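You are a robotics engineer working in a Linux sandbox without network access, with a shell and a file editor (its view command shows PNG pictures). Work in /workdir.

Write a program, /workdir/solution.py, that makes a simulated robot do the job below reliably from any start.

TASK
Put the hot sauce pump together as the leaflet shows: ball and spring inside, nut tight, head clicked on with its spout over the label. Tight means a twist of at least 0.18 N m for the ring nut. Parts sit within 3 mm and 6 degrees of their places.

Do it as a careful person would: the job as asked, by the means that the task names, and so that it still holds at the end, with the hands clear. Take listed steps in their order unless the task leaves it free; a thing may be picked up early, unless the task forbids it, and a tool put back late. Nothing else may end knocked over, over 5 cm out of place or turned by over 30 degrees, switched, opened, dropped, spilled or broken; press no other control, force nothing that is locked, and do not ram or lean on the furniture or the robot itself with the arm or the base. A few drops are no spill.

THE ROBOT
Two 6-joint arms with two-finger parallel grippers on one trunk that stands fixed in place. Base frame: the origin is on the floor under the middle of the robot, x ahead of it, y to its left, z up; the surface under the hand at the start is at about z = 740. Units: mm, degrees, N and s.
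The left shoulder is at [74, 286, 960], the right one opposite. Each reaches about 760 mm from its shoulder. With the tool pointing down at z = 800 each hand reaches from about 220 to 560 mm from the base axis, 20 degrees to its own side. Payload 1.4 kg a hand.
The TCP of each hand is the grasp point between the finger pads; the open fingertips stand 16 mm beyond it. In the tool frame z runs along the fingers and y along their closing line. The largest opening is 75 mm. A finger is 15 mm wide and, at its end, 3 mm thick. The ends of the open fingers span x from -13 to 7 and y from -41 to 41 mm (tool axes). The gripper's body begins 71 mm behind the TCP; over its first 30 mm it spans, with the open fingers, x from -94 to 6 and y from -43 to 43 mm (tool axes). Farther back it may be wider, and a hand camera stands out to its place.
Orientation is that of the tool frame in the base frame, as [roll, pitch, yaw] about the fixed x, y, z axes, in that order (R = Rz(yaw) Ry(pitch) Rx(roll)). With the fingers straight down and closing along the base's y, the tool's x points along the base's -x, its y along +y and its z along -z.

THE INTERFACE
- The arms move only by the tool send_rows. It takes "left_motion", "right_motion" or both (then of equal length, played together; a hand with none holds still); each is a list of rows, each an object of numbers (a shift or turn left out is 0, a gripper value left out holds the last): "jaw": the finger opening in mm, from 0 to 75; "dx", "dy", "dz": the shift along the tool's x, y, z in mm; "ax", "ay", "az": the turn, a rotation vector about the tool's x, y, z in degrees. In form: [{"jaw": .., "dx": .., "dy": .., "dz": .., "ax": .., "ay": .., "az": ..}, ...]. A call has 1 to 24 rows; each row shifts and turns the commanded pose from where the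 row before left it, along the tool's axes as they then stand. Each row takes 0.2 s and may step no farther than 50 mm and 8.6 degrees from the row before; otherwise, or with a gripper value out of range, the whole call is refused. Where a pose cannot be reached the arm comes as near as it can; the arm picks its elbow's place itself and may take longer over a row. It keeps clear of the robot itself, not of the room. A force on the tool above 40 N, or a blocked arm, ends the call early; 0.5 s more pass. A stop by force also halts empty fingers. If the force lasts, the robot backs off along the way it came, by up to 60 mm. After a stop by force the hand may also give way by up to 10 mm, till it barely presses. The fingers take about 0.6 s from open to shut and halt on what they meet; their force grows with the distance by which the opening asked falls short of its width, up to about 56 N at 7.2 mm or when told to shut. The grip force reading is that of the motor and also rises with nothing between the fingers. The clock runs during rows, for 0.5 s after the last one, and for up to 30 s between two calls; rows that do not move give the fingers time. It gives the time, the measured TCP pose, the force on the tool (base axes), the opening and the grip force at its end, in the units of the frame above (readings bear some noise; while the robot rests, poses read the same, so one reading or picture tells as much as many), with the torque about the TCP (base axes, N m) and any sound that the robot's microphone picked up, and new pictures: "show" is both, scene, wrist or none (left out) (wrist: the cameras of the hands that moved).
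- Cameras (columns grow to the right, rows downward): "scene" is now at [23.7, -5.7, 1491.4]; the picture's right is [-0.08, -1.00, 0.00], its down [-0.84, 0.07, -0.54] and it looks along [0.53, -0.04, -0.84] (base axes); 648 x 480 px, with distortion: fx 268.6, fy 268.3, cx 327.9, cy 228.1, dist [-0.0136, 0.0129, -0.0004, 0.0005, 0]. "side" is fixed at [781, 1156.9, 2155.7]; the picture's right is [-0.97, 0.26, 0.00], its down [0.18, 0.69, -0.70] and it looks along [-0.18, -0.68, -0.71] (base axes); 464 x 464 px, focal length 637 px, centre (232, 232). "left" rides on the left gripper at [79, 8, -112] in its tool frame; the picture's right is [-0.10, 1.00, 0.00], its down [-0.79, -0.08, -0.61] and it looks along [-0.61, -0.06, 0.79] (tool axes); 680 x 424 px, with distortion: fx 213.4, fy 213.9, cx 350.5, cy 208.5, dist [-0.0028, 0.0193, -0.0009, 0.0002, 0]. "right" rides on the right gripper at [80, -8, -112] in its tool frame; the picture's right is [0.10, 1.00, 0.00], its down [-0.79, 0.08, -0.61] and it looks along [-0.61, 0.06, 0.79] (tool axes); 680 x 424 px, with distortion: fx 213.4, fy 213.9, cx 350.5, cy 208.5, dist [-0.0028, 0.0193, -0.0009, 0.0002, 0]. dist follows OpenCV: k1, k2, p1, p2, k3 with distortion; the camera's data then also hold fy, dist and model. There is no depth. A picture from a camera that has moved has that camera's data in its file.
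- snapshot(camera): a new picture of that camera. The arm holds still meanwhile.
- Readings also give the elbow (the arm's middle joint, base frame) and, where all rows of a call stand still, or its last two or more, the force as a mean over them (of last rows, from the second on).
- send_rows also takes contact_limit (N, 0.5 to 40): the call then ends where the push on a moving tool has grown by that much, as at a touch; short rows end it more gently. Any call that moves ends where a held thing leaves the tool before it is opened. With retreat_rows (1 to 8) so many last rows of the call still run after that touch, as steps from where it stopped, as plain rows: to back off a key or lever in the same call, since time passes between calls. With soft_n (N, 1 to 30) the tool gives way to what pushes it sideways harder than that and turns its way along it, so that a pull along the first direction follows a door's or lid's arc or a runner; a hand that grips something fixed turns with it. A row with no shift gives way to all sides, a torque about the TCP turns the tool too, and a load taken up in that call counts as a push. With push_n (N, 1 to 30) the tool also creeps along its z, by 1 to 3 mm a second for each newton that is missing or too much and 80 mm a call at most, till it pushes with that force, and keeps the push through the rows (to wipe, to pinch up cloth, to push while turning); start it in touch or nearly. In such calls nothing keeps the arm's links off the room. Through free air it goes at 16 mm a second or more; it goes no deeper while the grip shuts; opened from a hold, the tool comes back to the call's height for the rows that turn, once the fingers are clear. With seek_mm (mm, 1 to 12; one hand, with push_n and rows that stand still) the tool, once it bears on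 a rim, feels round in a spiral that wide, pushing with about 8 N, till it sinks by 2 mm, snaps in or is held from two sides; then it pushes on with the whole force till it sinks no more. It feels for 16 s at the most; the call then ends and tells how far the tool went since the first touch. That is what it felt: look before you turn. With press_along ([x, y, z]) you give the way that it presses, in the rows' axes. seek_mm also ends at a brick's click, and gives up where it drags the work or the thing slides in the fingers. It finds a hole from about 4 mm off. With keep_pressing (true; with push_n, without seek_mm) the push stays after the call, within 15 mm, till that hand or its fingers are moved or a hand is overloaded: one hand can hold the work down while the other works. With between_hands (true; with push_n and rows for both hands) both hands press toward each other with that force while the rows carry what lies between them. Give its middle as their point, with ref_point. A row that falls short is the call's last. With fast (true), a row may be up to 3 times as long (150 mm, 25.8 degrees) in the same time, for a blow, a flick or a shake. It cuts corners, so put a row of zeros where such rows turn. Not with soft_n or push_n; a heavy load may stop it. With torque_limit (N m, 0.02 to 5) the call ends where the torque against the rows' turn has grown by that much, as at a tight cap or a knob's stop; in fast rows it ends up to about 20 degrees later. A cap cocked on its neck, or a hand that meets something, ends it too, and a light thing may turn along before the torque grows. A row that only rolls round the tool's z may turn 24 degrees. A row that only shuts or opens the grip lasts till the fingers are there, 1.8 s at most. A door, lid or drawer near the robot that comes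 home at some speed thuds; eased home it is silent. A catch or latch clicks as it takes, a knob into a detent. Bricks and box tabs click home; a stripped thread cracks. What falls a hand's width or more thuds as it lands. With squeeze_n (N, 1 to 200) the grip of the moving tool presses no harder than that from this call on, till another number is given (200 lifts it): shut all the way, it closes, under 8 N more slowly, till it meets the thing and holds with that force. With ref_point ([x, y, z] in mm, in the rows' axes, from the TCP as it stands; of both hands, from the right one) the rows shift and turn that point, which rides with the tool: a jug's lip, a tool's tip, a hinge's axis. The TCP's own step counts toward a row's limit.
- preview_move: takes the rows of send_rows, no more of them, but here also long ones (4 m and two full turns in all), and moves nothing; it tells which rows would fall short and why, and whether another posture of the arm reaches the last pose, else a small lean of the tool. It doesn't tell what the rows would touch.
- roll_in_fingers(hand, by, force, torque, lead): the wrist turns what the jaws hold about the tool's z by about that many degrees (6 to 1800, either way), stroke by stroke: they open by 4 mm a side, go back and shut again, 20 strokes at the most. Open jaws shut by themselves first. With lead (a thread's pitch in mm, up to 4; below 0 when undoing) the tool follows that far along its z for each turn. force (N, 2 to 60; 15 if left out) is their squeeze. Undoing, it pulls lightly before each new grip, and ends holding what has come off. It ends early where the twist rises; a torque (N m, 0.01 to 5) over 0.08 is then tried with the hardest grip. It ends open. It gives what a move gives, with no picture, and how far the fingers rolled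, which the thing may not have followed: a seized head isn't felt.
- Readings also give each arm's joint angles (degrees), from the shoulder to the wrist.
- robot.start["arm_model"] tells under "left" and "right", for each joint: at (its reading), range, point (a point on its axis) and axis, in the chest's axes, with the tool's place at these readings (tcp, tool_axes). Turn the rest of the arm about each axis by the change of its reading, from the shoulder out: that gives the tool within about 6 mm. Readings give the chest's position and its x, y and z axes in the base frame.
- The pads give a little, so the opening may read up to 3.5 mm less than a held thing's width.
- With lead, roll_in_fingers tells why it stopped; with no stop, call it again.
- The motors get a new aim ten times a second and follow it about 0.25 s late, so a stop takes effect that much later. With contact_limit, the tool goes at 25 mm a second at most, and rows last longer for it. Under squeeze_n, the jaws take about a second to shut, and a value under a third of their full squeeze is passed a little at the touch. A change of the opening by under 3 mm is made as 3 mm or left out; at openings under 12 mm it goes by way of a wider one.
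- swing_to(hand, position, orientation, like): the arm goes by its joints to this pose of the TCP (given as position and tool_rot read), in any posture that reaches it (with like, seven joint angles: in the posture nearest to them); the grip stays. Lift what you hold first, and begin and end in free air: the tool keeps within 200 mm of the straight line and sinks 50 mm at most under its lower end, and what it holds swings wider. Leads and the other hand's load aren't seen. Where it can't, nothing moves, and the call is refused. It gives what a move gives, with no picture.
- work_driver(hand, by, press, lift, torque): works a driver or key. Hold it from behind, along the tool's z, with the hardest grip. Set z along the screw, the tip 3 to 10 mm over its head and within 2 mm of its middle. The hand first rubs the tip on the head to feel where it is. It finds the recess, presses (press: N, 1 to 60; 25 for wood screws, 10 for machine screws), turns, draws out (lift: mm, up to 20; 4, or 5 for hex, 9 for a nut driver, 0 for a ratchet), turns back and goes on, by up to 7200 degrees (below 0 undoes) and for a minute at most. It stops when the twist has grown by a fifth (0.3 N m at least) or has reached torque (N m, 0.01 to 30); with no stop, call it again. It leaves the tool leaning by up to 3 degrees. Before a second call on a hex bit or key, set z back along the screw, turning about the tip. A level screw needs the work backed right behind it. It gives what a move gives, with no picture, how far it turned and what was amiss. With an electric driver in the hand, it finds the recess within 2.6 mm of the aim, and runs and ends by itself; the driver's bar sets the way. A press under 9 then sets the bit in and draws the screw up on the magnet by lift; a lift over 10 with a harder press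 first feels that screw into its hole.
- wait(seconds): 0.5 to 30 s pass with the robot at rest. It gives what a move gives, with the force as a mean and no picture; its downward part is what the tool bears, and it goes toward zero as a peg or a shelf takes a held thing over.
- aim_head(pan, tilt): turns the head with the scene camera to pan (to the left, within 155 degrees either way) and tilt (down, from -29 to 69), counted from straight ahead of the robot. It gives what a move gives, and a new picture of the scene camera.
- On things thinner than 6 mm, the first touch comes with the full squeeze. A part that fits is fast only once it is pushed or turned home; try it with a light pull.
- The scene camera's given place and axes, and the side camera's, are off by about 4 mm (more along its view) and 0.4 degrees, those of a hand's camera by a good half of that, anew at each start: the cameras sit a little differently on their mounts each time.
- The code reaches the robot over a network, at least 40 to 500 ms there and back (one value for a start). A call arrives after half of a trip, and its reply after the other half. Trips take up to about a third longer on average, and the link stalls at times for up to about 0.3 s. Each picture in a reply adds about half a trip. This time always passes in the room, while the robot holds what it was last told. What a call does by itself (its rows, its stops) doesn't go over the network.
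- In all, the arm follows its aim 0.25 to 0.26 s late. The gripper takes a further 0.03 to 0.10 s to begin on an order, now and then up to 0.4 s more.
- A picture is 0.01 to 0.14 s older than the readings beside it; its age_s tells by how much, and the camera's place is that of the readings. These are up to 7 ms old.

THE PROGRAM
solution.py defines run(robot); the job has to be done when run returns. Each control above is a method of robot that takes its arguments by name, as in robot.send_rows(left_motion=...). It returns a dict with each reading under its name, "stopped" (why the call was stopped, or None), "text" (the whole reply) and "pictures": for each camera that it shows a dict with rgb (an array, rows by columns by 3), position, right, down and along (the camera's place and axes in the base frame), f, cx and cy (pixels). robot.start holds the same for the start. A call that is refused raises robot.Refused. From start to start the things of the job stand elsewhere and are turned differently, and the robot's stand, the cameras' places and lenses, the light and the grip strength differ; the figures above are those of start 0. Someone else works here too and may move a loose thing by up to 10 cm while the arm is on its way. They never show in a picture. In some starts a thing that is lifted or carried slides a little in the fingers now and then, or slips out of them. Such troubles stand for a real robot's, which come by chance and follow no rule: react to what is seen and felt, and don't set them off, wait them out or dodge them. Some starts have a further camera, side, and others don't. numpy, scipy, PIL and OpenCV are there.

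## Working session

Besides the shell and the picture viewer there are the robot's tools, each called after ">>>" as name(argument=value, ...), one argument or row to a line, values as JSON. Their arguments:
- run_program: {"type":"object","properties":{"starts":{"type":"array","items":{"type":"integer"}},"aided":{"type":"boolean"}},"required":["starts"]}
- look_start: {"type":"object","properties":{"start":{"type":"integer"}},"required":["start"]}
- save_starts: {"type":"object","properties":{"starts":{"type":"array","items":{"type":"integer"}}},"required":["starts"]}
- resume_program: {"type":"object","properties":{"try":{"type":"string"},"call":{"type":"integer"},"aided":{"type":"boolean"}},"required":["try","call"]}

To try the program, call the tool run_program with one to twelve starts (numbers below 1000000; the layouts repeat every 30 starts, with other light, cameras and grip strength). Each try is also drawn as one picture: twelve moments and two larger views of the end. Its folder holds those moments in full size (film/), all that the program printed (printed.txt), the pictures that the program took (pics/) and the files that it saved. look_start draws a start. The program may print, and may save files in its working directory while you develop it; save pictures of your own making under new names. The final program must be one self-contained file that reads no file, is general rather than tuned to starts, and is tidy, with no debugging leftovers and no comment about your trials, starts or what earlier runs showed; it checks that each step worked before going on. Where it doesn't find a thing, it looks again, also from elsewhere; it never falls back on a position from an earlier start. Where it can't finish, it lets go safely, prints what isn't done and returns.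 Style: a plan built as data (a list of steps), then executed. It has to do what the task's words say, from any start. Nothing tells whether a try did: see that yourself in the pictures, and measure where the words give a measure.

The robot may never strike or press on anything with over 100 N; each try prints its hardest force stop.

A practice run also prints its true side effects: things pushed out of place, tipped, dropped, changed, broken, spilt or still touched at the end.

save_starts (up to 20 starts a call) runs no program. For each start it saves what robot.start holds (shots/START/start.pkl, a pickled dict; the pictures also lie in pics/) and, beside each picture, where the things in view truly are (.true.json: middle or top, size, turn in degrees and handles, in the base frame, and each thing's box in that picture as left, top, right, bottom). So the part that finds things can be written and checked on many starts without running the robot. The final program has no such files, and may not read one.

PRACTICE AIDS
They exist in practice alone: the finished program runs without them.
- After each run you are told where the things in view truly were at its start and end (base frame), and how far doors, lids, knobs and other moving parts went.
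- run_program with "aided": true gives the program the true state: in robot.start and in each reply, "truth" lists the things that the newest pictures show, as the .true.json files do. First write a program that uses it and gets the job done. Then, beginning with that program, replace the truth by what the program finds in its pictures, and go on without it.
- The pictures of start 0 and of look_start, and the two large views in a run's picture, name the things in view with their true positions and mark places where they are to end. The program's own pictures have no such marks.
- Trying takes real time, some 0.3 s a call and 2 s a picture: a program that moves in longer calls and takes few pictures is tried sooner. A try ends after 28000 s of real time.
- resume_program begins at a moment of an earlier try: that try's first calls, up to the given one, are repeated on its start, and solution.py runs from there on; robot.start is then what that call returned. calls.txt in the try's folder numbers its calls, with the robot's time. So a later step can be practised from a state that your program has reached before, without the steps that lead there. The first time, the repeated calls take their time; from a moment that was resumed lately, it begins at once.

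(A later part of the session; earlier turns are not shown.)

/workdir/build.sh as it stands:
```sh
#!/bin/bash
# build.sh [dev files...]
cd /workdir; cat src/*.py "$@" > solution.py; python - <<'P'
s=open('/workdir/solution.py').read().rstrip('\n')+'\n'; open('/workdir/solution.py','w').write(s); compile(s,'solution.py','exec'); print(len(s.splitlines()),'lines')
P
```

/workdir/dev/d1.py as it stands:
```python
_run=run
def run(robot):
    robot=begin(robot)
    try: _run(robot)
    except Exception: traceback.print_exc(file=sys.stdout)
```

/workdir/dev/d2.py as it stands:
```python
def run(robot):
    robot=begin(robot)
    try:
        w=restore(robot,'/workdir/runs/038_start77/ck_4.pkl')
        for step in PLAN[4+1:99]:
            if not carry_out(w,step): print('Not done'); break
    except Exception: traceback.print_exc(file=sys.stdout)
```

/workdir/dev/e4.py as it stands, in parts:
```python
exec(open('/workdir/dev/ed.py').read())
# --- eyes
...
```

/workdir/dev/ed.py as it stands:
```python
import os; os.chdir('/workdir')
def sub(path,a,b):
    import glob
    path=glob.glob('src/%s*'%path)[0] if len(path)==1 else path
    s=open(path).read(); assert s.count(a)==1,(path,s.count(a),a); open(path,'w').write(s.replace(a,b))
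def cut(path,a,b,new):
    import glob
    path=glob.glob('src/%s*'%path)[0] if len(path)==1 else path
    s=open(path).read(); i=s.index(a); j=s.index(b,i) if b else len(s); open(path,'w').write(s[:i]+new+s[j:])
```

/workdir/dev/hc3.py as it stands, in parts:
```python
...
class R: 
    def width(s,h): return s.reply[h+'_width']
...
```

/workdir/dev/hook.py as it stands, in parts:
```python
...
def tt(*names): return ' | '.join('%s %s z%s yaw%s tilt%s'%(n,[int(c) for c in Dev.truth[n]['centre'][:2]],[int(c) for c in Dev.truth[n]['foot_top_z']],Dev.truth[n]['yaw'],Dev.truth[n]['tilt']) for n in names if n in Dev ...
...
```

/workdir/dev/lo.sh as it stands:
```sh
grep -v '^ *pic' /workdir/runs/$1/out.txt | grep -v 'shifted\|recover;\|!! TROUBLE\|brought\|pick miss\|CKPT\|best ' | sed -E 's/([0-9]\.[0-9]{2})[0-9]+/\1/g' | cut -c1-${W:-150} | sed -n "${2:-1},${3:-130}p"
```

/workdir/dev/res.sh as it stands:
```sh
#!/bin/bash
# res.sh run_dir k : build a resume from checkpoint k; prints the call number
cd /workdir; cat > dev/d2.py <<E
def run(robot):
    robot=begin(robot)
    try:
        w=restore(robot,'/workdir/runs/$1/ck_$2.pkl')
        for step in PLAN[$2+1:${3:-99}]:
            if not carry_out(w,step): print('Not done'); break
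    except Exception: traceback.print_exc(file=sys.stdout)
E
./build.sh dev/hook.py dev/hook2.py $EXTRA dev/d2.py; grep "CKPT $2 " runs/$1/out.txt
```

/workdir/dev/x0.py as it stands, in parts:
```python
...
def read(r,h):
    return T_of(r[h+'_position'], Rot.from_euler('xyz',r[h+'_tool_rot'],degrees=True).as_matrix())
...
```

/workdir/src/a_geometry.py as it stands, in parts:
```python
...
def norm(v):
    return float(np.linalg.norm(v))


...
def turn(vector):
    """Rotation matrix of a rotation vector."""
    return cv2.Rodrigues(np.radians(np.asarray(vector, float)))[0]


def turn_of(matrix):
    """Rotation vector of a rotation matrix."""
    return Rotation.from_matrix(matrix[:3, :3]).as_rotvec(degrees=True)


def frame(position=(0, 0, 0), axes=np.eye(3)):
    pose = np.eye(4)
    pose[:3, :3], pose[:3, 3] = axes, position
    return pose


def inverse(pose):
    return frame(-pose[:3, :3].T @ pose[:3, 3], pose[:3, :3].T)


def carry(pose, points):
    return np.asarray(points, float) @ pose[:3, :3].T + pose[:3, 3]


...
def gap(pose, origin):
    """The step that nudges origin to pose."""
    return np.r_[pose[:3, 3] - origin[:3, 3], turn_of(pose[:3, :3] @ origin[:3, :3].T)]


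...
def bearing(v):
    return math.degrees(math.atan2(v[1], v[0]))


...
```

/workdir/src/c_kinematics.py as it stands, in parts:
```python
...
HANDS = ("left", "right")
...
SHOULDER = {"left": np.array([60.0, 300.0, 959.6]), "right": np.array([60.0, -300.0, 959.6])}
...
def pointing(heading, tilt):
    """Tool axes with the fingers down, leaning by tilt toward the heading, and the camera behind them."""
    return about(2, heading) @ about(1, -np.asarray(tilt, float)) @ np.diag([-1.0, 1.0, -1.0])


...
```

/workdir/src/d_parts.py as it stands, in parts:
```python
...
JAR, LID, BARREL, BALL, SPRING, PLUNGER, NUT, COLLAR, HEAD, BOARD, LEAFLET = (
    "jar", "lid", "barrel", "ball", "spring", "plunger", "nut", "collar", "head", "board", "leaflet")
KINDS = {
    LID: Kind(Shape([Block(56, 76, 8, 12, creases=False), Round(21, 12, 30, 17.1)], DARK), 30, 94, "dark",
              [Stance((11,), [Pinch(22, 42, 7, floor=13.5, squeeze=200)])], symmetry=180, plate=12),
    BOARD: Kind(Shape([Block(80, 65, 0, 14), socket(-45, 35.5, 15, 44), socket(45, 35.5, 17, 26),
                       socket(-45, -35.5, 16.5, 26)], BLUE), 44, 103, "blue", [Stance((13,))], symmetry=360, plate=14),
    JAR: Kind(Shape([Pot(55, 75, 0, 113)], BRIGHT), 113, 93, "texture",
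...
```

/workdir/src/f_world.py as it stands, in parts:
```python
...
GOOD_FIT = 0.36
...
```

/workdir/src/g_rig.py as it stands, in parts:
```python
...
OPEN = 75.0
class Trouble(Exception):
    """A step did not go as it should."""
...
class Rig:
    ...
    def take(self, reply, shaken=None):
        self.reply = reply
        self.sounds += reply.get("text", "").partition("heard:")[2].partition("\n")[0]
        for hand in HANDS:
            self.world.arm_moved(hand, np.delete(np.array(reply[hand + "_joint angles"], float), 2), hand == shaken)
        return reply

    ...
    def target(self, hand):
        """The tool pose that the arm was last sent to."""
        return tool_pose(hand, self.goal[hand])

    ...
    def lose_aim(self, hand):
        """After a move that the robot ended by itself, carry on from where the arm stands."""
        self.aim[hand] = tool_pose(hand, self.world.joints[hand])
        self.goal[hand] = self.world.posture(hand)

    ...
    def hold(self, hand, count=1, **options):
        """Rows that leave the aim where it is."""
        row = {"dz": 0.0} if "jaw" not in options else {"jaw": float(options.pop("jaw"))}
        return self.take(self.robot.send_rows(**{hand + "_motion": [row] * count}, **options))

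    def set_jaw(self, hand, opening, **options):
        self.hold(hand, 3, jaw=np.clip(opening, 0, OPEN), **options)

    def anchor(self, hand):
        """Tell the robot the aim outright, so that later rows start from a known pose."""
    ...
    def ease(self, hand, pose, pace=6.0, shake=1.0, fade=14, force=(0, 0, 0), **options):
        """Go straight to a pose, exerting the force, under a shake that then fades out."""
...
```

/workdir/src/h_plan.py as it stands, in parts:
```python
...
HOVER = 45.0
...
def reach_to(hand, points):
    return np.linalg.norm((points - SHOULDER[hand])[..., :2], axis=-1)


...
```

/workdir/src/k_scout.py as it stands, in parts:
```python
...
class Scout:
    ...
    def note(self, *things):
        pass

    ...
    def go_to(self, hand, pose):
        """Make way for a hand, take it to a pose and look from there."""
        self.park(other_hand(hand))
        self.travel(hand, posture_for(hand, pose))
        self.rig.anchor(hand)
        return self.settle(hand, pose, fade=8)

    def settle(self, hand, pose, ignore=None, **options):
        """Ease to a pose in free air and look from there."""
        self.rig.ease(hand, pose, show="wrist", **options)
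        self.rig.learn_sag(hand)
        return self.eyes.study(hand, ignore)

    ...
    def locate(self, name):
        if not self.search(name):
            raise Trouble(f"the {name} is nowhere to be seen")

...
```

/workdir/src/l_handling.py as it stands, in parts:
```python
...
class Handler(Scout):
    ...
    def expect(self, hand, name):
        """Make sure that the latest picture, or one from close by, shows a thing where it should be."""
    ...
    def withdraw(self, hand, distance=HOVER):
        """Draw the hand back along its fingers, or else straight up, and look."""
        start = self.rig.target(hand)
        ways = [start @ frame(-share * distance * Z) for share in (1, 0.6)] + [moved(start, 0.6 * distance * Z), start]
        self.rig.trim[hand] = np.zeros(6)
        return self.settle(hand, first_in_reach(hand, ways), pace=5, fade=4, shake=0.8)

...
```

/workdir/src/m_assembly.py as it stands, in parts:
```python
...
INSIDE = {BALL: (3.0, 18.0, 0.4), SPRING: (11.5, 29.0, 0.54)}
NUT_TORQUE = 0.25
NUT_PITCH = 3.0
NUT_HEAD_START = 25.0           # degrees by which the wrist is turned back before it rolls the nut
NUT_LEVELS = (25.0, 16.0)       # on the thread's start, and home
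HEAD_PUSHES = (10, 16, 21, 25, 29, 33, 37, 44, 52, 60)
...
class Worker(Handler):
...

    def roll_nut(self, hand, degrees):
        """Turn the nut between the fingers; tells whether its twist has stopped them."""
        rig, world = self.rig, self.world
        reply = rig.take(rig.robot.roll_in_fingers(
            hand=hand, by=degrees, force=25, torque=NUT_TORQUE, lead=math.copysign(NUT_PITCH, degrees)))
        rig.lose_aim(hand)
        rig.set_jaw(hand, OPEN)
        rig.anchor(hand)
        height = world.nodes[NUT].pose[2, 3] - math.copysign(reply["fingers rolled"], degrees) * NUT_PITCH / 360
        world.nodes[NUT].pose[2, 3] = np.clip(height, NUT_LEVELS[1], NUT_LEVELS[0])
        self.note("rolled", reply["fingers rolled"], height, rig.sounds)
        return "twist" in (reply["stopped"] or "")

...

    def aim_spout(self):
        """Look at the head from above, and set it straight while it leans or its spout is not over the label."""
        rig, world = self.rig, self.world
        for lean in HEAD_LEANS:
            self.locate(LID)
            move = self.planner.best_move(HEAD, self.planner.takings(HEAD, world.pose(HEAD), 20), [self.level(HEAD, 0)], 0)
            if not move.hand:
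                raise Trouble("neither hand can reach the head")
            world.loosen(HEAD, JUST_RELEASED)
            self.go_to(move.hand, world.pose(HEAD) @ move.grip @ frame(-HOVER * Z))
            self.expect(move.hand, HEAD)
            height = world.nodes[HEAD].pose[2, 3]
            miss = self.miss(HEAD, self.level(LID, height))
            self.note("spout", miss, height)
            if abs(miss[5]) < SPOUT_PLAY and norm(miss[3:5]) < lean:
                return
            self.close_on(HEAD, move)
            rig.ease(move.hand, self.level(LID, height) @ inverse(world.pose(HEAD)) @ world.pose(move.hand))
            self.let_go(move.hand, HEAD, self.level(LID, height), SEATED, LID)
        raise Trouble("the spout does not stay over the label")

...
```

```bash
cd /workdir && python - <<'E'
exec(open('/workdir/dev/ed.py').read())
sub('m','''NUT_HEAD_START = 25.0           # degrees by which the wrist is turned back before it rolls the nut
''','''NUT_SQUEEZE = 25.0
NUT_PRESS = 8.0
NUT_STROKE = 120.0
NUT_LAST_STROKE = 40.0
''')
cut('m','    def roll_nut(self','    def aim_spout','''    def stroke_nut(self, hand, degrees):
        """Turn the nut once, bearing down so that the lid stays in the jar; tells whether its twist stopped the hand."""
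        rig, start, bound = self.rig, self.rig.target(hand), False
        steady = dict(pace=24, shake=0, fade=2)
        rig.set_jaw(hand, 0, squeeze_n=NUT_SQUEEZE)
        rig.ease(hand, start, force=-NUT_PRESS * Z, **steady)
        self.note("before", rig.reply[hand + "_wrist_force"], rig.reply[hand + "_moment"], gap(self.world.pose(hand), start), rig.width(hand))
        end = start @ frame(degrees * NUT_PITCH / 360 * Z, turn(degrees * Z))
        try:
            rig.ease(hand, end, force=-NUT_PRESS * Z, torque_limit=NUT_TORQUE, **steady)
        except Trouble:
            bound = True
        self.note("after", rig.reply[hand + "_wrist_force"], rig.reply[hand + "_moment"], gap(self.world.pose(hand), end))
        turned = turn_of(inverse(start) @ self.world.pose(hand))[2]
        rig.ease(hand, rig.target(hand), **steady)
        self.release_nut(hand, turned)
        return bound

    def twist_nut(self, hand):
        """Try the full twist on the nut; tells whether it was reached."""
        reply = self.rig.take(self.rig.robot.roll_in_fingers(
            hand=hand, by=NUT_LAST_STROKE, force=NUT_SQUEEZE, torque=NUT_TORQUE, lead=NUT_PITCH))
        self.rig.lose_aim(hand)
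        self.release_nut(hand, reply["fingers rolled"])
        return "twist" in (reply["stopped"] or "")

    def release_nut(self, hand, turned):
        pose = self.world.nodes[NUT].pose
        pose[2, 3] = np.clip(pose[2, 3] - turned * NUT_PITCH / 360, NUT_LEVELS[1], NUT_LEVELS[0])
        self.note("turned", turned, pose[2, 3], self.rig.sounds, tt(NUT, JAR, LID))
        self.rig.set_jaw(hand, OPEN)
        self.rig.anchor(hand)

    def tighten(self):
        """Screw the nut down until its twist stops the fingers twice running; if it binds early, back it off."""
        rig, world, stops = self.rig, self.world, 0
        self.locate(LID)
        hand = min(HANDS, key=lambda hand: reach_to(hand, world.pose(NUT)[:3, 3]))
        heading = bearing(world.pose(NUT)[:3, 3] - SHOULDER[hand])

        def tool(stroke, above=0.0):
            return frame(carry(world.pose(NUT), (KINDS[NUT].height + above) * Z), pointing(heading + stroke / 2, 0))

        def centre(stroke):
            for _ in range(3):
                self.settle(hand, tool(stroke), pace=24)
                if self.eyes.scores.get(LID, 0) < GOOD_FIT:
                    self.withdraw(hand)
                    self.expect(hand, LID)
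                elif norm(gap(world.pose(hand), tool(stroke))[:3]) < 2:
                    break

        def degrees_to(level):
            return (world.nodes[NUT].pose[2, 3] - level) * 360 / NUT_PITCH

        rig.set_jaw(hand, OPEN)
        self.go_to(hand, tool(0, HOVER))
        self.expect(hand, LID)
        self.settle(hand, tool(0))
        for _ in range(25):
            stroke = min(degrees_to(NUT_LEVELS[1]) - NUT_LAST_STROKE / 2, NUT_STROKE)
            last = stops or stroke < 15
            centre(NUT_LAST_STROKE if last else stroke)
            stops = stops + 1 if (self.twist_nut(hand) if last else self.stroke_nut(hand, stroke)) else 0
            if stops == 2:
                break
        cocked = stops == 2 and degrees_to(NUT_LEVELS[1]) > 400
        for _ in range(cocked * (1 - math.floor(degrees_to(NUT_LEVELS[0]) / NUT_STROKE))):
            centre(-NUT_STROKE)
            self.stroke_nut(hand, -NUT_STROKE)
        centre(0)
        self.withdraw(hand)
        if cocked or stops < 2:
            raise Trouble("the nut binds early" if cocked else "the nut does not tighten")

''')
E
bash dev/res.sh 040_start106 7 9
```

```text
2752 lines
CKPT 7 call 260
```

>>> resume_program(
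  try="040_start106",
  call=260,
  aided=true,
)

```text
start 106: the program ran to its end; ended at 1273 s after 104 calls; force stops 0; side effects: none; picture: runs/041_start106/film.png
truly, at the start (base frame, mm): steel sauce jar middle [545.0, -61.0, 796.0], turned -127.0 degrees; pump lid middle [251.0, 128.0, 755.0], turned -169.0 degrees; pump barrel middle [387.0, -275.0, 806.0], turned -151.0 degrees; valve ball middle [533.0, -462.0, 747.0], turned 128.0 degrees; pump spring middle [361.0, -153.0, 751.0], turned -131.0 degrees; pump plunger middle [474.0, -411.0, 780.0], turned 27.0 degrees; portion collar middle [378.0, -101.0, 747.0], turned 77.0 degrees; ring nut middle [601.0, -218.0, 750.0], turned 152.0 degrees; spout head middle [498.0, 198.0, 754.0], turned 86.0 degrees; drying board middle [395.0, -268.0, 762.0], turned -62.0 degrees
truly, at the end (base frame, mm): steel sauce jar middle [314.0, 45.0, 796.0], turned -127.0 degrees; pump lid middle [314.0, 44.0, 860.0], turned -127.0 degrees; pump plunger middle [313.0, 44.0, 885.0], turned 101.0 degrees; portion collar middle [378.0, -101.0, 747.0], turned 77.0 degrees; ring nut middle [314.0, 44.0, 871.0], turned -173.0 degrees; spout head middle [498.0, 198.0, 754.0], turned 86.0 degrees; drying board middle [395.0, -268.0, 762.0], turned -62.0 degrees
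```

```bash
cd /workdir; cut -c1-230 runs/041_start106/out.txt | sed -E 's/([0-9]\.[0-9]{2})[0-9]+/\1/g'
```

```text
===== tighten the ring nut
    pic 1 l lid 0.92 head 0.81
    pic 2 l lid 0.93 head 0.85
    pic 3 l lid 0.96 collar 0.78
    pic 4 l lid 0.95 collar 0.81
  [12 962s] before [0.6, -0.2, 6.9] [0.12, 0.1, 0.0] [ 1.26  0.74  0.13  0.06 -0.21  0.24] 49.3
  [13 968s] after [0.7, -1.0, 10.1] [-0.12, -0.04, 0.06] [-0.65 -0.56  0.48 -0.38  0.75  1.44]
  [14 969s] turned 118.55 24.01  nut [314, 45] z[869, 890] yaw76.0 tilt0 | jar [314, 45] z[740, 853] yaw-127.0 tilt0 | lid [314, 45] z[845, 875] yaw-127.0 tilt0
    pic 5 l lid 0.96 collar 0.82
  [20 987s] before [1.3, -1.2, 7.7] [0.06, 0.08, 0.01] [ 1.8   0.19 -2.21  0.3  -0.25  0.26] 49.3
  [21 994s] after [1.3, -1.8, 7.8] [-0.12, -0.05, 0.08] [-0.87 -0.66 -2.03 -0.04  1.15  1.37]
  [22 996s] turned 118.63 23.02  nut [314, 45] z[868, 889] yaw-43.0 tilt0 | jar [314, 45] z[740, 853] yaw-127.0 tilt0 | lid [314, 45] z[845, 875] yaw-127.0 tilt0
    pic 6 l lid 0.95 collar 0.78
  [28 1013s] before [-0.7, -0.1, 6.5] [0.04, 0.04, 0.03] [-0.17  0.36 -1.63  0.3  -0.   -0.03] 49.3
  [29 1021s] after [3.4, -2.1, 8.1] [0.11, 0.22, 0.08] [-0.14  0.88 -1.39 -0.03  0.97  1.57]
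  [30 1022s] turned 118.42 22.03  nut [314, 45] z[867, 888] yaw-161.0 tilt0 | jar [314, 45] z[740, 853] yaw-127.0 tilt0 | lid [314, 45] z[845, 875] yaw-127.0 tilt0
    pic 7 l lid 0.97 collar 0.80
  [36 1040s] before [1.0, -1.6, 7.4] [0.09, 0.06, -0.03] [ 1.71  0.51 -0.9   0.12 -0.2   0.23] 49.1
   STOPPED send_rows stopped in row 3 (left hand): the torque grew by the amount asked; the commanded pose is now the measured one
  !! TROUBLE the left arm stopped: stopped in row 3 (left hand): the torque grew by the amount asked; the commanded pose is now the measured one @ play < ease < stroke_nut < tighten < carry_out
  [37 1042s] after [3.2, -0.6, 2.0] [-0.04, 0.0, -0.07] [  0.75  -0.35   1.    -0.32   0.12 110.13]
  [38 1043s] turned 9.87 21.95  nut [314, 45] z[867, 888] yaw-171.0 tilt0 | jar [314, 45] z[740, 853] yaw-127.0 tilt0 | lid [314, 45] z[845, 875] yaw-127.0 tilt0
    pic 8 l lid 0.93 head 0.85
  [42 1059s] turned 40.0 21.62  nut [315, 45] z[867, 888] yaw151.0 tilt0 | jar [314, 45] z[740, 853] yaw-127.0 tilt0 | lid [315, 45] z[845, 875] yaw-127.0 tilt0
    pic 9 l lid 0.99 collar 0.83
  [48 1074s] before [-1.4, -0.1, 4.9] [0.0, 0.03, 0.01] [ 0.49  0.62 -1.66 -0.03 -0.06  0.14] 48.1
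  [49 1081s] after [1.6, -1.2, 8.9] [-0.06, 0.09, 0.07] [-0.56  0.49 -1.52 -0.16  0.88  1.24]
  [50 1082s] turned 118.75 20.63  nut [314, 45] z[866, 887] yaw32.0 tilt0 | jar [314, 45] z[740, 853] yaw-127.0 tilt0 | lid [314, 45] z[845, 875] yaw-127.0 tilt0
    pic 10 l lid 0.98 collar 0.80
  [56 1100s] before [-0.2, 0.1, 6.5] [0.01, 0.03, 0.05] [ 1.4   1.   -0.31  0.21 -0.22  0.21] 48.2
  [57 1106s] after [1.5, -0.7, 9.5] [-0.17, -0.02, 0.09] [-1.09 -0.53 -0.02  0.16  1.02  1.31]
  [58 1108s] turned 118.68 19.64  nut [314, 45] z[865, 886] yaw-88.0 tilt0 | jar [314, 45] z[740, 853] yaw-127.0 tilt0 | lid [314, 45] z[845, 875] yaw-127.0 tilt0
    pic 11 l lid 0.97 board 0.54 collar 0.80
  [64 1125s] before [-1.3, 0.6, 5.1] [0.04, -0.02, 0.08] [-0.11  0.96 -1.06  0.05  0.02  0.14] 48.8
  [65 1132s] after [1.0, -1.1, 8.0] [-0.18, -0.15, 0.06] [-0.51  1.54 -1.22  0.36  0.9   1.35]
  [66 1134s] turned 118.65 18.65  nut [315, 45] z[864, 885] yaw155.0 tilt0 | jar [314, 45] z[740, 853] yaw-127.0 tilt0 | lid [315, 45] z[845, 875] yaw-127.0 tilt0
    pic 12 l lid 0.98 collar 0.81
  [72 1152s] before [0.2, 0.0, 7.2] [0.01, 0.07, 0.02] [ 0.43  0.72  0.15  0.09 -0.19 -0.18] 48.8
  [73 1158s] after [0.7, -2.3, 9.5] [0.02, 0.03, 0.08] [-0.47  0.77  0.7   0.23  0.84  1.12]
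  [74 1160s] turned 118.87 17.66  nut [315, 45] z[863, 884] yaw36.0 tilt0 | jar [314, 45] z[740, 853] yaw-127.0 tilt0 | lid [315, 45] z[845, 875] yaw-127.0 tilt0
    pic 13 l lid 0.97 board 0.53 collar 0.82
  [80 1178s] before [-0.8, 0.4, 5.9] [-0.07, -0.03, 0.01] [ 0.73  0.05 -1.35  0.15 -0.1  -0.08] 48.8
  [81 1184s] after [1.7, -1.3, 9.2] [-0.16, -0.11, 0.08] [-0.42 -0.27 -0.89 -0.04  1.02  1.43]
  [82 1186s] turned 118.57 16.67  nut [315, 45] z[862, 883] yaw-83.0 tilt0 | jar [314, 45] z[740, 853] yaw-127.0 tilt0 | lid [315, 45] z[845, 875] yaw-127.0 tilt0
    pic 14 l lid 0.95 head 0.84 collar 0.75
  [88 1202s] before [1.0, -0.8, 8.2] [-0.02, 0.06, 0.0] [ 0.98  0.33 -0.13  0.16 -0.3   0.14] 48.8
  [89 1207s] after [0.4, -1.2, 8.8] [-0.06, -0.28, 0.07] [-0.54 -0.65  0.12 -0.04  0.47  1.17]
  [90 1209s] turned 60.05 16.17  nut [315, 45] z[861, 882] yaw-144.0 tilt0 | jar [314, 45] z[740, 853] yaw-127.0 tilt0 | lid [315, 45] z[845, 875] yaw-127.0 tilt0
    pic 15 l lid 0.94 head 0.85
   STOPPED roll_in_fingers the twist at the wrist rose to the torque asked for
  [95 1234s] turned 15.0 16.05  nut [314, 45] z[861, 882] yaw-172.0 tilt0 | jar [314, 45] z[740, 853] yaw-127.0 tilt0 | lid [314, 45] z[845, 875] yaw-127.0 tilt0
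    pic 16 l lid 0.95 head 0.84
    pic 17 l lid 0.92 head 0.87
   STOPPED roll_in_fingers the twist at the wrist rose to the torque asked for
  [100 1261s] turned 1.0 16.04  nut [314, 44] z[861, 882] yaw-173.0 tilt0 | jar [314, 45] z[740, 853] yaw-127.0 tilt0 | lid [314, 44] z[845, 875] yaw-127.0 tilt0
    pic 18 l lid 0.90 head 0.85
    pic 19 l lid 0.98 head 0.81
  TRUTH jar [314, 45] z[740, 853] yaw-127.0 tilt0 | nut [314, 44] z[861, 882] yaw-173.0 tilt0 cpu 4
CKPT 8 call 104
```

```bash
cd /workdir && python - <<'E'
exec(open('/workdir/dev/ed.py').read())
sub('m','torque_limit=NUT_TORQUE, **steady','torque_limit=NUT_GUARD, **steady')
sub('m','NUT_TORQUE = 0.25\n','NUT_TORQUE = 0.25\nNUT_GUARD = 0.4\n')
E
cat > dev/x1.py <<'E'
def _probe(self,hand):
    rig=self.rig; start=rig.target(hand); steady=dict(pace=24,shake=0,fade=2)
    rig.set_jaw(hand,0,squeeze_n=56); rig.ease(hand,start,force=-8*Z,**steady)
    for a in [6,10,14]+list(range(16,60,2)):
        end=start@frame(a*3/360*Z,turn(a*Z))
        rig.ease(hand,end,force=-8*Z,**steady); rig.hold(hand,4,show='wrist')
        m=rig.reply[hand+'_moment'][2]
        print('  probe',a,'moment',m,'lag %.2f'%gap(self.world.pose(hand),end)[5],tt(NUT,JAR),rig.sounds)
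        if m>0.62: break
    rig.ease(hand,rig.target(hand),**steady); rig.set_jaw(hand,OPEN); rig.hold(hand,2,show='wrist'); print('released',tt(NUT,JAR))
    raise SystemError
Worker.twist_nut=_probe
ATTEMPTS=1
E
EXTRA=dev/x1.py bash dev/res.sh 040_start106 7 9
```

```text
2766 lines
CKPT 7 call 260
```

>>> resume_program(
  try="040_start106",
  call=260,
  aided=true,
)

```text
start 106: the program ran to its end; ended at 1253 s after 119 calls; force stops 0; side effects: none; picture: runs/042_start106/film.png
truly, at the start (base frame, mm): steel sauce jar middle [545.0, -61.0, 796.0], turned -127.0 degrees; pump lid middle [251.0, 128.0, 755.0], turned -169.0 degrees; pump barrel middle [387.0, -275.0, 806.0], turned -151.0 degrees; valve ball middle [533.0, -462.0, 747.0], turned 128.0 degrees; pump spring middle [361.0, -153.0, 751.0], turned -131.0 degrees; pump plunger middle [474.0, -411.0, 780.0], turned 27.0 degrees; portion collar middle [378.0, -101.0, 747.0], turned 77.0 degrees; ring nut middle [601.0, -218.0, 750.0], turned 152.0 degrees; spout head middle [498.0, 198.0, 754.0], turned 86.0 degrees; drying board middle [395.0, -268.0, 762.0], turned -62.0 degrees
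truly, at the end (base frame, mm): steel sauce jar middle [314.0, 46.0, 796.0], turned -126.0 degrees; pump lid middle [314.0, 46.0, 860.0], turned -126.0 degrees; pump plunger middle [313.0, 46.0, 885.0], turned 111.0 degrees; portion collar middle [378.0, -101.0, 747.0], turned 77.0 degrees; ring nut middle [314.0, 46.0, 871.0], turned -174.0 degrees; spout head middle [498.0, 198.0, 754.0], turned 86.0 degrees; drying board middle [395.0, -268.0, 762.0], turned -62.0 degrees
```

```bash
cd /workdir; grep -E "probe|released|turned|STOP" runs/042_start106/out.txt | cut -c1-200 | sed -E 's/([0-9]\.[0-9]{2})[0-9]+/\1/g'
```

```text
  [13 967s] turned 118.76 24.01  nut [314, 45] z[869, 890] yaw76.0 tilt0 | jar [314, 45] z[740, 853] yaw-127.0 tilt0 | lid [314, 45] z[845, 875] yaw-127.0 tilt0
  [22 996s] turned 118.68 23.02  nut [314, 45] z[868, 889] yaw-42.0 tilt0 | jar [314, 45] z[740, 853] yaw-127.0 tilt0 | lid [314, 45] z[845, 875] yaw-127.0 tilt0
  [30 1022s] turned 118.38 22.03  nut [314, 45] z[867, 888] yaw-161.0 tilt0 | jar [314, 45] z[740, 853] yaw-127.0 tilt0 | lid [314, 45] z[845, 875] yaw-127.0 tilt0
  [38 1047s] turned 118.61 21.04  nut [314, 45] z[866, 887] yaw80.0 tilt0 | jar [314, 45] z[740, 853] yaw-127.0 tilt0 | lid [314, 45] z[845, 875] yaw-127.0 tilt0
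  [46 1072s] turned 118.63 20.05  nut [314, 45] z[865, 886] yaw-38.0 tilt0 | jar [314, 45] z[740, 853] yaw-127.0 tilt0 | lid [314, 45] z[845, 875] yaw-127.0 tilt0
  [54 1100s] turned 118.45 19.07  nut [314, 46] z[864, 885] yaw-154.0 tilt0 | jar [314, 46] z[740, 853] yaw-126.0 tilt0 | lid [314, 46] z[845, 875] yaw-126.0 tilt0
  [62 1126s] turned 118.58 18.08  nut [314, 46] z[863, 884] yaw89.0 tilt0 | jar [314, 46] z[740, 853] yaw-126.0 tilt0 | lid [314, 46] z[845, 875] yaw-126.0 tilt0
  [70 1151s] turned 118.66 17.09  nut [314, 46] z[862, 883] yaw-30.0 tilt0 | jar [314, 46] z[740, 853] yaw-126.0 tilt0 | lid [314, 46] z[845, 875] yaw-126.0 tilt0
  [78 1176s] turned 110.16 16.17  nut [314, 46] z[861, 882] yaw-141.0 tilt0 | jar [314, 46] z[740, 853] yaw-126.0 tilt0 | lid [314, 46] z[845, 875] yaw-126.0 tilt0
  probe 6 moment 0.05 lag 1.16 nut [314, 46] z[861, 882] yaw-145.0 tilt0 | jar [314, 46] z[740, 853] yaw-126.0 tilt0 
  probe 10 moment 0.06 lag 0.86 nut [314, 46] z[861, 882] yaw-149.0 tilt0 | jar [314, 46] z[740, 853] yaw-126.0 tilt0 
  probe 14 moment 0.07 lag 1.36 nut [314, 46] z[861, 882] yaw-153.0 tilt0 | jar [314, 46] z[740, 853] yaw-126.0 tilt0 
  probe 16 moment 0.09 lag 1.26 nut [314, 46] z[861, 882] yaw-155.0 tilt0 | jar [314, 46] z[740, 853] yaw-126.0 tilt0 
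  probe 18 moment 0.07 lag 1.06 nut [314, 46] z[861, 882] yaw-157.0 tilt0 | jar [314, 46] z[740, 853] yaw-126.0 tilt0 
  probe 20 moment 0.04 lag 1.16 nut [314, 46] z[861, 882] yaw-159.0 tilt0 | jar [314, 46] z[740, 853] yaw-126.0 tilt0 
  probe 22 moment 0.06 lag 1.16 nut [314, 46] z[861, 882] yaw-161.0 tilt0 | jar [314, 46] z[740, 853] yaw-126.0 tilt0 
  probe 24 moment 0.03 lag 1.16 nut [314, 46] z[861, 882] yaw-163.0 tilt0 | jar [314, 46] z[740, 853] yaw-126.0 tilt0 
  probe 26 moment 0.16 lag 1.36 nut [314, 46] z[861, 882] yaw-165.0 tilt0 | jar [314, 46] z[740, 853] yaw-126.0 tilt0 
  probe 28 moment 0.16 lag 1.66 nut [314, 46] z[861, 882] yaw-166.0 tilt0 | jar [314, 46] z[740, 853] yaw-126.0 tilt0 
  probe 30 moment 0.19 lag 2.26 nut [314, 46] z[861, 882] yaw-168.0 tilt0 | jar [314, 46] z[740, 853] yaw-126.0 tilt0 
  probe 32 moment 0.31 lag 2.86 nut [314, 46] z[861, 882] yaw-169.0 tilt0 | jar [314, 46] z[740, 853] yaw-126.0 tilt0 
  probe 34 moment 0.38 lag 3.16 nut [314, 46] z[861, 882] yaw-171.0 tilt0 | jar [314, 46] z[740, 853] yaw-126.0 tilt0 
  probe 36 moment 0.5 lag 4.16 nut [314, 46] z[861, 882] yaw-172.0 tilt0 | jar [314, 46] z[740, 853] yaw-126.0 tilt0 
  probe 38 moment 0.6 lag 4.96 nut [314, 46] z[861, 882] yaw-173.0 tilt0 | jar [314, 46] z[740, 853] yaw-126.0 tilt0 
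  probe 40 moment 0.77 lag 5.76 nut [314, 46] z[861, 882] yaw-174.0 tilt0 | jar [314, 46] z[740, 853] yaw-126.0 tilt0 
released nut [314, 46] z[861, 882] yaw-174.0 tilt0 | jar [314, 46] z[740, 853] yaw-126.0 tilt0
  File "solution.py", line 2757, in _probe
```

```bash
cd /workdir && sed -i '/self.note("before"/d; /self.note("after"/d' src/m_assembly.py && sed -i 's/self.note("turned", turned, pose\[2, 3\], self.rig.sounds, tt(NUT, JAR, LID))/self.note("turned", turned, pose[2, 3], self.rig.sounds)/' src/m_assembly.py && mkdir -p bak/12 && cp src/* bak/12/ && ./build.sh dev/hook.py dev/hook2.py dev/d1.py && cat dev/sm.sh
```

```text
2749 lines
# sm.sh run [starts] : one-screen summary
for d in /workdir/runs/$1_start${2:-*}; do echo "### $d"; grep -E 'TROUBLE|Traceback|Error|Not done|together|slipped|SOUND|inside|confirm|spout \[|STOPPED send' $d/out.txt | sed -E 's/  +/ /g; s/\[ /[/g; s/([0-9]\.[0-9][0-9])[0-9]+/\1/g' | cut -c1-${W:-170}; done
```

>>> run_program(
  starts=[136,147,112,113,114,115],
  aided=true,
)

```text
start 136: the program ran to its end; ended at 1316 s after 396 calls; force stops 0; side effects: none; picture: runs/043_start136/film.png
truly, at the start (base frame, mm): steel sauce jar middle [545.0, -61.0, 796.0], turned -127.0 degrees; pump lid middle [251.0, 128.0, 755.0], turned -169.0 degrees; pump barrel middle [387.0, -275.0, 806.0], turned -151.0 degrees; valve ball middle [533.0, -462.0, 747.0], turned 128.0 degrees; pump spring middle [361.0, -153.0, 751.0], turned -131.0 degrees; pump plunger middle [474.0, -411.0, 780.0], turned 27.0 degrees; portion collar middle [378.0, -101.0, 747.0], turned 77.0 degrees; ring nut middle [601.0, -218.0, 750.0], turned 152.0 degrees; spout head middle [498.0, 198.0, 754.0], turned 86.0 degrees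; drying board middle [395.0, -268.0, 762.0], turned -62.0 degrees
truly, at the end (base frame, mm): steel sauce jar middle [310.0, 47.0, 796.0], turned -128.0 degrees; pump lid middle [311.0, 46.0, 860.0], turned -128.0 degrees; pump barrel middle [310.0, 46.0, 826.0], turned -108.0 degrees; pump spring middle [311.0, 45.0, 825.0], turned 115.0 degrees; portion collar middle [310.0, 46.0, 889.0], turned 94.0 degrees; ring nut middle [311.0, 46.0, 871.0], turned -172.0 degrees; spout head middle [276.0, 72.0, 925.0], turned -128.0 degrees; drying board middle [395.0, -268.0, 762.0], turned -62.0 degrees

start 147: the program ran to its end; ended at 1153 s after 369 calls; force stops 0; side effects: none; picture: runs/043_start147/film.png
truly, at the start (base frame, mm): steel sauce jar middle [552.0, -27.0, 796.0], turned 48.0 degrees; pump lid middle [265.0, -24.0, 755.0], turned 163.0 degrees; pump barrel middle [331.0, -269.0, 792.0], turned -152.0 degrees; valve ball middle [513.0, -320.0, 761.0], turned 39.0 degrees; pump spring middle [507.0, -419.0, 760.0], turned -133.0 degrees; pump plunger middle [428.0, -395.0, 780.0], turned 26.0 degrees; portion collar middle [412.0, 77.0, 747.0], turned -157.0 degrees; ring nut middle [613.0, -169.0, 750.0], turned 68.0 degrees; spout head middle [418.0, 336.0, 754.0], turned -148.0 degrees; drying board middle [469.0, -259.0, 762.0], turned -109.0 degrees; red tape gun middle [329.0, 809.0, 769.0], turned 10.0 degrees
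truly, at the end (base frame, mm): steel sauce jar middle [321.0, -56.0, 796.0], turned 49.0 degrees; pump lid middle [321.0, -56.0, 860.0], turned -131.0 degrees; pump barrel middle [321.0, -56.0, 826.0], turned -113.0 degrees; pump plunger middle [321.0, -55.0, 885.0], turned 84.0 degrees; portion collar middle [321.0, -55.0, 889.0], turned 174.0 degrees; ring nut middle [321.0, -56.0, 871.0], turned 92.0 degrees; spout head middle [353.0, -83.0, 926.0], turned 49.0 degrees; drying board middle [469.0, -259.0, 762.0], turned -109.0 degrees

start 112: the program ran to its end; ended at 1232 s after 394 calls; force stops 0; side effects: none; picture: runs/043_start112/film.png
truly, at the start (base frame, mm): steel sauce jar middle [513.0, -154.0, 796.0], turned 8.0 degrees; pump lid middle [532.0, 60.0, 755.0], turned -73.0 degrees; pump barrel middle [383.0, -117.0, 792.0], turned 71.0 degrees; valve ball middle [440.0, -432.0, 747.0], turned -120.0 degrees; pump spring middle [553.0, -316.0, 774.0], turned 35.0 degrees; pump plunger middle [490.0, -525.0, 780.0], turned -130.0 degrees; portion collar middle [649.0, -97.0, 747.0], turned 148.0 degrees; ring nut middle [537.0, -455.0, 750.0], turned -89.0 degrees; spout head middle [659.0, -251.0, 754.0], turned -33.0 degrees; drying board middle [520.0, -330.0, 762.0], turned -90.0 degrees
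truly, at the end (base frame, mm): steel sauce jar middle [300.0, -74.0, 796.0], turned 5.0 degrees; pump lid middle [300.0, -74.0, 860.0], turned -176.0 degrees; pump barrel middle [300.0, -74.0, 826.0], turned 85.0 degrees; valve ball middle [299.0, -74.0, 793.0], turned -116.0 degrees; pump spring middle [299.0, -75.0, 825.0], turned -176.0 degrees; pump plunger middle [301.0, -74.0, 885.0], turned -64.0 degrees; portion collar middle [300.0, -74.0, 889.0], turned -167.0 degrees; ring nut middle [300.0, -74.0, 871.0], turned -15.0 degrees; spout head middle [304.0, -116.0, 926.0], turned 5.0 degrees; drying board middle [520.0, -330.0, 762.0], turned -90.0 degrees; red tape gun middle [379.0, 759.0, 769.0], turned 10.0 degrees

start 113: the program ran to its end; ended at 1123 s after 354 calls; force stops 0; side effects: none; picture: runs/043_start113/film.png
truly, at the start (base frame, mm): steel sauce jar middle [521.0, -1.0, 796.0], turned -112.0 degrees; pump lid middle [263.0, 218.0, 755.0], turned -87.0 degrees; pump barrel middle [331.0, -229.0, 792.0], turned 14.0 degrees; valve ball middle [429.0, -120.0, 761.0], turned 50.0 degrees; pump spring middle [593.0, -168.0, 760.0], turned -71.0 degrees; pump plunger middle [474.0, -194.0, 794.0], turned 96.0 degrees; portion collar middle [377.0, -14.0, 747.0], turned -49.0 degrees; ring nut middle [408.0, -408.0, 750.0], turned -29.0 degrees; spout head middle [485.0, 220.0, 754.0], turned 173.0 degrees; drying board middle [479.0, -189.0, 762.0], turned -99.0 degrees
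truly, at the end (base frame, mm): steel sauce jar middle [316.0, 23.0, 796.0], turned -112.0 degrees; pump lid middle [315.0, 23.0, 860.0], turned -112.0 degrees; portion collar middle [315.0, 23.0, 889.0], turned -138.0 degrees; ring nut middle [315.0, 23.0, 871.0], turned 32.0 degrees; spout head middle [276.0, 39.0, 926.0], turned -113.0 degrees

start 114: the program ran to its end; ended at 1343 s after 422 calls; force stops 0; side effects: none; picture: runs/043_start114/film.png
truly, at the start (base frame, mm): steel sauce jar middle [572.0, -94.0, 796.0], turned -19.0 degrees; pump lid middle [459.0, 95.0, 755.0], turned -85.0 degrees; pump barrel middle [347.0, -264.0, 806.0], turned 56.0 degrees; valve ball middle [337.0, -334.0, 747.0], turned 55.0 degrees; pump spring middle [578.0, -347.0, 760.0], turned -128.0 degrees; pump plunger middle [434.0, -356.0, 750.0], turned 15.0 degrees; portion collar middle [612.0, 213.0, 747.0], turned -19.0 degrees; ring nut middle [428.0, -421.0, 750.0], turned -85.0 degrees; spout head middle [465.0, 237.0, 754.0], turned 140.0 degrees; drying board middle [392.0, -204.0, 762.0], turned -99.0 degrees; red tape gun middle [329.0, 809.0, 769.0], turned 10.0 degrees
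truly, at the end (base frame, mm): steel sauce jar middle [335.0, 40.0, 796.0], turned -16.0 degrees; pump lid middle [334.0, 41.0, 860.0], turned 164.0 degrees; pump barrel middle [334.0, 41.0, 826.0], turned 98.0 degrees; pump spring middle [334.0, 40.0, 825.0], turned -76.0 degrees; pump plunger middle [334.0, 41.0, 885.0], turned 142.0 degrees; portion collar middle [334.0, 41.0, 889.0], turned -50.0 degrees; ring nut middle [334.0, 41.0, 871.0], turned -27.0 degrees; spout head middle [322.0, 0.0, 926.0], turned -16.0 degrees; drying board middle [392.0, -204.0, 762.0], turned -99.0 degrees

start 115: the program ran to its end; ended at 5004 s after 1387 calls; force stops 0; side effects: none; picture: runs/043_start115/film.png
truly, at the start (base frame, mm): steel sauce jar middle [481.0, 117.0, 796.0], turned 99.0 degrees; pump lid middle [682.0, 163.0, 755.0], turned -138.0 degrees; pump barrel middle [539.0, -290.0, 792.0], turned 170.0 degrees; valve ball middle [507.0, -16.0, 747.0], turned -18.0 degrees; pump spring middle [698.0, 22.0, 760.0], turned -33.0 degrees; pump plunger middle [542.0, -219.0, 780.0], turned 146.0 degrees; portion collar middle [449.0, 241.0, 747.0], turned -96.0 degrees; ring nut middle [467.0, -97.0, 750.0], turned 67.0 degrees; spout head middle [656.0, 382.0, 754.0], turned 132.0 degrees
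truly, at the end (base frame, mm): steel sauce jar middle [302.0, 50.0, 795.0], turned 96.0 degrees; pump lid middle [299.0, 49.0, 862.0], turned 95.0 degrees; pump plunger middle [298.0, 51.0, 888.0], turned -120.0 degrees; portion collar middle [376.0, 229.0, 747.0], turned -85.0 degrees; ring nut middle [298.0, 49.0, 874.0], turned 86.0 degrees; spout head middle [656.0, 382.0, 754.0], turned 132.0 degrees
```

```bash
cd /workdir; grep -E "TROUBLE|EXC|slipped|STOPPED send" runs/043_start1{36,47,12,13,14}/out.txt | cut -c1-200; W=200 bash dev/lo.sh 043_start115 | grep -v "found " | head -190
```

```text
runs/043_start114/out.txt:  !! TROUBLE the head is not where it was @ give_lost < expect < close_on < pick < install
===== find the parts
  [32 84s] label vote 0.2
  TRUTH lid [682, 163] z[740, 770] yaw-138.0 tilt0
     | board [620, -80] z[740, 784] yaw-90.0 tilt0
     | jar [481, 117] z[740, 853] yaw99.0 tilt0
     | leaflet [947, 46] z[740, 1005] yaw-94.0 tilt0
     | nut [467, -97] z[740, 761] yaw67.0 tilt0
     | head [656, 382] z[740, 769] yaw132.0 tilt0
     | collar [449, 241] z[740, 754] yaw-96.0 tilt0
     | barrel [539, -290] z[740, 844] yaw170.0 tilt0
     | plunger [542, -219] z[740, 821] yaw146.0 tilt0
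     | spring [698, 22] z[740, 780] yaw-33.0 tilt0
     | ball [507, -16] z[740, 754] yaw-18.0 tilt0 cpu 38
  FOUND lid [677. 173.] | board [619. -73.] | jar [475. 122.] | leaflet [826.  60.] | nut [466. -95.] | head [615. 364.] | collar [439. 246.] | barrel [ 543. -289.] | plunger [ 544. -215.] | spring [6
===== bring the jar within reach
  [40 140s] jar path [[475.16, 121.74], [310.16, 46.74]] []
  [40 140s] drag left 6.01 [ -9.37  73.5  110.  ] 0.0 [310.16  46.74]
  [50 170s] grip 4.0 54.7
  [51 173s] dragged [-16.86  -6.04   0.3   -0.15   2.66  -2.36] [0. 0. 0.] [11.1, 2.8, 0.9]
  [52 175s] dragged [-5.85  0.72 -0.73  0.33  0.78 -1.74] [-16.86  -6.04   0.3 ] [12.3, 1.3, 1.6]
  [53 178s] dragged [-2.24 -0.1  -1.07  0.4  -0.02 -1.54] [-22.72  -5.33  -0.43] [12.5, 3.7, 1.7]
  [54 181s] dragged [-0.04  0.2  -1.07  0.28 -0.23 -1.54] [-24.95  -5.43  -1.5 ] [11.1, 1.5, 1.7]
  [55 184s] dragged [ 9.3   3.5   1.44  0.57 -0.85 -1.35] [-24.99  -5.22  -2.56] [5.4, 3.5, -0.3]
   after drag_jar jar [309, 50] z[735, 854] yaw101.0 tilt2
  [59 193s] jar path [[303.61, 48.73], [303.61, 48.73]] []
  TRUTH jar [309, 50] z[735, 854] yaw101.0 tilt2 cpu 2
===== put the lid on the jar
  [59 193s] relay lid left 41.71 [430. 360.] 41.0
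  [69 222s] grip 41.0 55.1
   after pick lid [675, 165] z[758, 795] yaw-138.0 tilt2
  [75 241s] set down [ 1.24  0.04  1.62  0.08 -0.3  -0.01]
   after set_down lid [444, 354] z[740, 770] yaw-121.0 tilt0
  [78 248s] fit lid left 16.43 0.0
  [86 268s] grip 40.1 54.5
   after pick lid [442, 354] z[770, 801] yaw-122.0 tilt0
  [103 315s] confirm lid True 0.60 [ 0.18  0.98  1.7   0.57 -0.98 -0.09]
  TRUTH lid [307, 50] z[840, 876] yaw101.0 tilt2 | jar [309, 50] z[735, 854] yaw101.0 tilt2 cpu 6
===== put the barrel into the lid
  [103 315s] fit barrel right 17.20 20.0
  [113 342s] grip 37.2 33.1
   after pick barrel [539, -290] z[769, 874] yaw170.0 tilt1
  [130 403s] confirm barrel True 0.77 [ 1.98  1.05  0.3   0.82 -0.68 -0.04]
  TRUTH barrel [307, 49] z[771, 877] yaw-132.0 tilt2 | jar [309, 50] z[735, 854] yaw101.0 tilt2 cpu 5
===== drop the ball into the barrel
  [130 403s] fit ball right 20.13 20.0
  [138 426s] grip 12.5 18.0
   after pick ball [504, -17] z[766, 785] yaw-16.0 tilt16
  [151 467s] inside ball 0.69 128.00
  [151 467s] confirm ball True None [ 0.4   0.72 -0.    0.04 -0.09 -0.52]
  TRUTH ball [307, 50] z[783, 800] yaw117.0 tilt169 | jar [309, 50] z[735, 854] yaw101.0 tilt2 cpu 3
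===== put the spring into the barrel
  [151 467s] relay spring left 43.16 [ 370. -210.] 52.99
  [165 511s] grip 22.6 26.7
   after pick spring [694, 24] z[767, 807] yaw-33.0 tilt1
  [171 531s] set down [ 0.6   1.61  1.55  0.23 -0.17  0.02]
   after set_down spring [370, -211] z[740, 780] yaw-64.0 tilt0
  [174 537s] fit spring right 16.05 10.0
  [185 569s] grip 22.6 26.2
   after pick spring [370, -212] z[774, 814] yaw-64.0 tilt0
  [202 627s] inside spring 0.90 104.75
  [202 627s] confirm spring True None [-0.21 -0.18 -0.    0.04 -0.01  0.  ]
  TRUTH spring [305, 48] z[803, 844] yaw-19.0 tilt2 | jar [309, 50] z[735, 854] yaw101.0 tilt2 cpu 7
===== put the plunger into the barrel
  [202 627s] fit plunger right 17.14 20.0
  [214 665s] grip 12.7 33.1
   after pick plunger [541, -219] z[772, 853] yaw146.0 tilt0
  [226 705s] confirm plunger True 0.66 [ 0.64 -1.73  0.1  -0.07 -1.61  0.33]
  TRUTH plunger [305, 49] z[843, 925] yaw-165.0 tilt2 | jar [309, 50] z[735, 854] yaw101.0 tilt2 cpu 4
===== set the ring nut on the neck
  [226 705s] fit nut right 18.50 10.0
  [234 727s] grip 48.3 43.6
   after pick nut [466, -97] z[772, 793] yaw67.0 tilt0
  [249 780s] confirm nut True 0.34 [ 0.26 -0.45 -0.    0.01 -0.    0.  ]
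  TRUTH nut [306, 50] z[867, 890] yaw99.0 tilt2 | jar [309, 50] z[735, 854] yaw101.0 tilt2 | plunger [305, 50] z[843, 925] yaw-167.0 tilt2 cpu 4
===== tighten the ring nut
  [265 831s] turned 118.97 24.00 
  [273 856s] turned 118.79 23.01 
tighten the ring nut: the lid is not where it was
tighten the ring nut: the lid is nowhere to be seen
  [387 1272s] label vote 0.16
  [402 1320s] turned 118.27 22.03 
  [410 1343s] turned 118.15 21.04 
  [420 1376s] turned 118.04 20.06 
  [428 1400s] turned 118.37 19.07 
  [436 1424s] turned 118.09 18.09 
  [444 1448s] turned 118.22 17.10 
  [452 1472s] turned 111.48 16.17 
   STOPPED roll_in_fingers the twist at the wrist rose to the torque asked for
  [457 1498s] turned 16.0 16.04 
   STOPPED roll_in_fingers the twist at the wrist rose to the torque asked for
  [463 1528s] turned 2.0 16.02 
  TRUTH jar [302, 50] z[735, 854] yaw96.0 tilt2 | nut [296, 48] z[863, 889] yaw83.0 tilt4 cpu 107
===== put the portion collar over the rod
  [473 1561s] fit collar left 20.83 9.99
  [481 1584s] grip 23.0 26.8
   after pick collar [446, 240] z[768, 782] yaw-96.0 tilt1
put the portion collar over the rod: the collar does not go in
  [554 1872s] set down [ 0.91  0.5   1.09  0.06 -0.34  0.17]
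   after set_down collar [377, 233] z[740, 754] yaw-96.0 tilt0
  [558 1879s] fit collar left 20.70 9.99
  [566 1898s] grip 23.0 27.7
   after pick collar [373, 233] z[770, 785] yaw-96.0 tilt1
put the portion collar over the rod: the collar does not go in
  [645 2216s] set down [ 2.39  0.34  2.26  0.01 -0.66  0.4 ]
  [646 2219s] set down [ 2.31 -0.28  2.03 -0.03 -0.69  0.15]
   after set_down collar [379, 231] z[740, 754] yaw-94.0 tilt0
  [650 2227s] fit collar left 20.61 9.99
  [658 2245s] grip 22.6 26.2
   after pick collar [377, 230] z[773, 787] yaw-92.0 tilt1
put the portion collar over the rod: the collar does not go in
```

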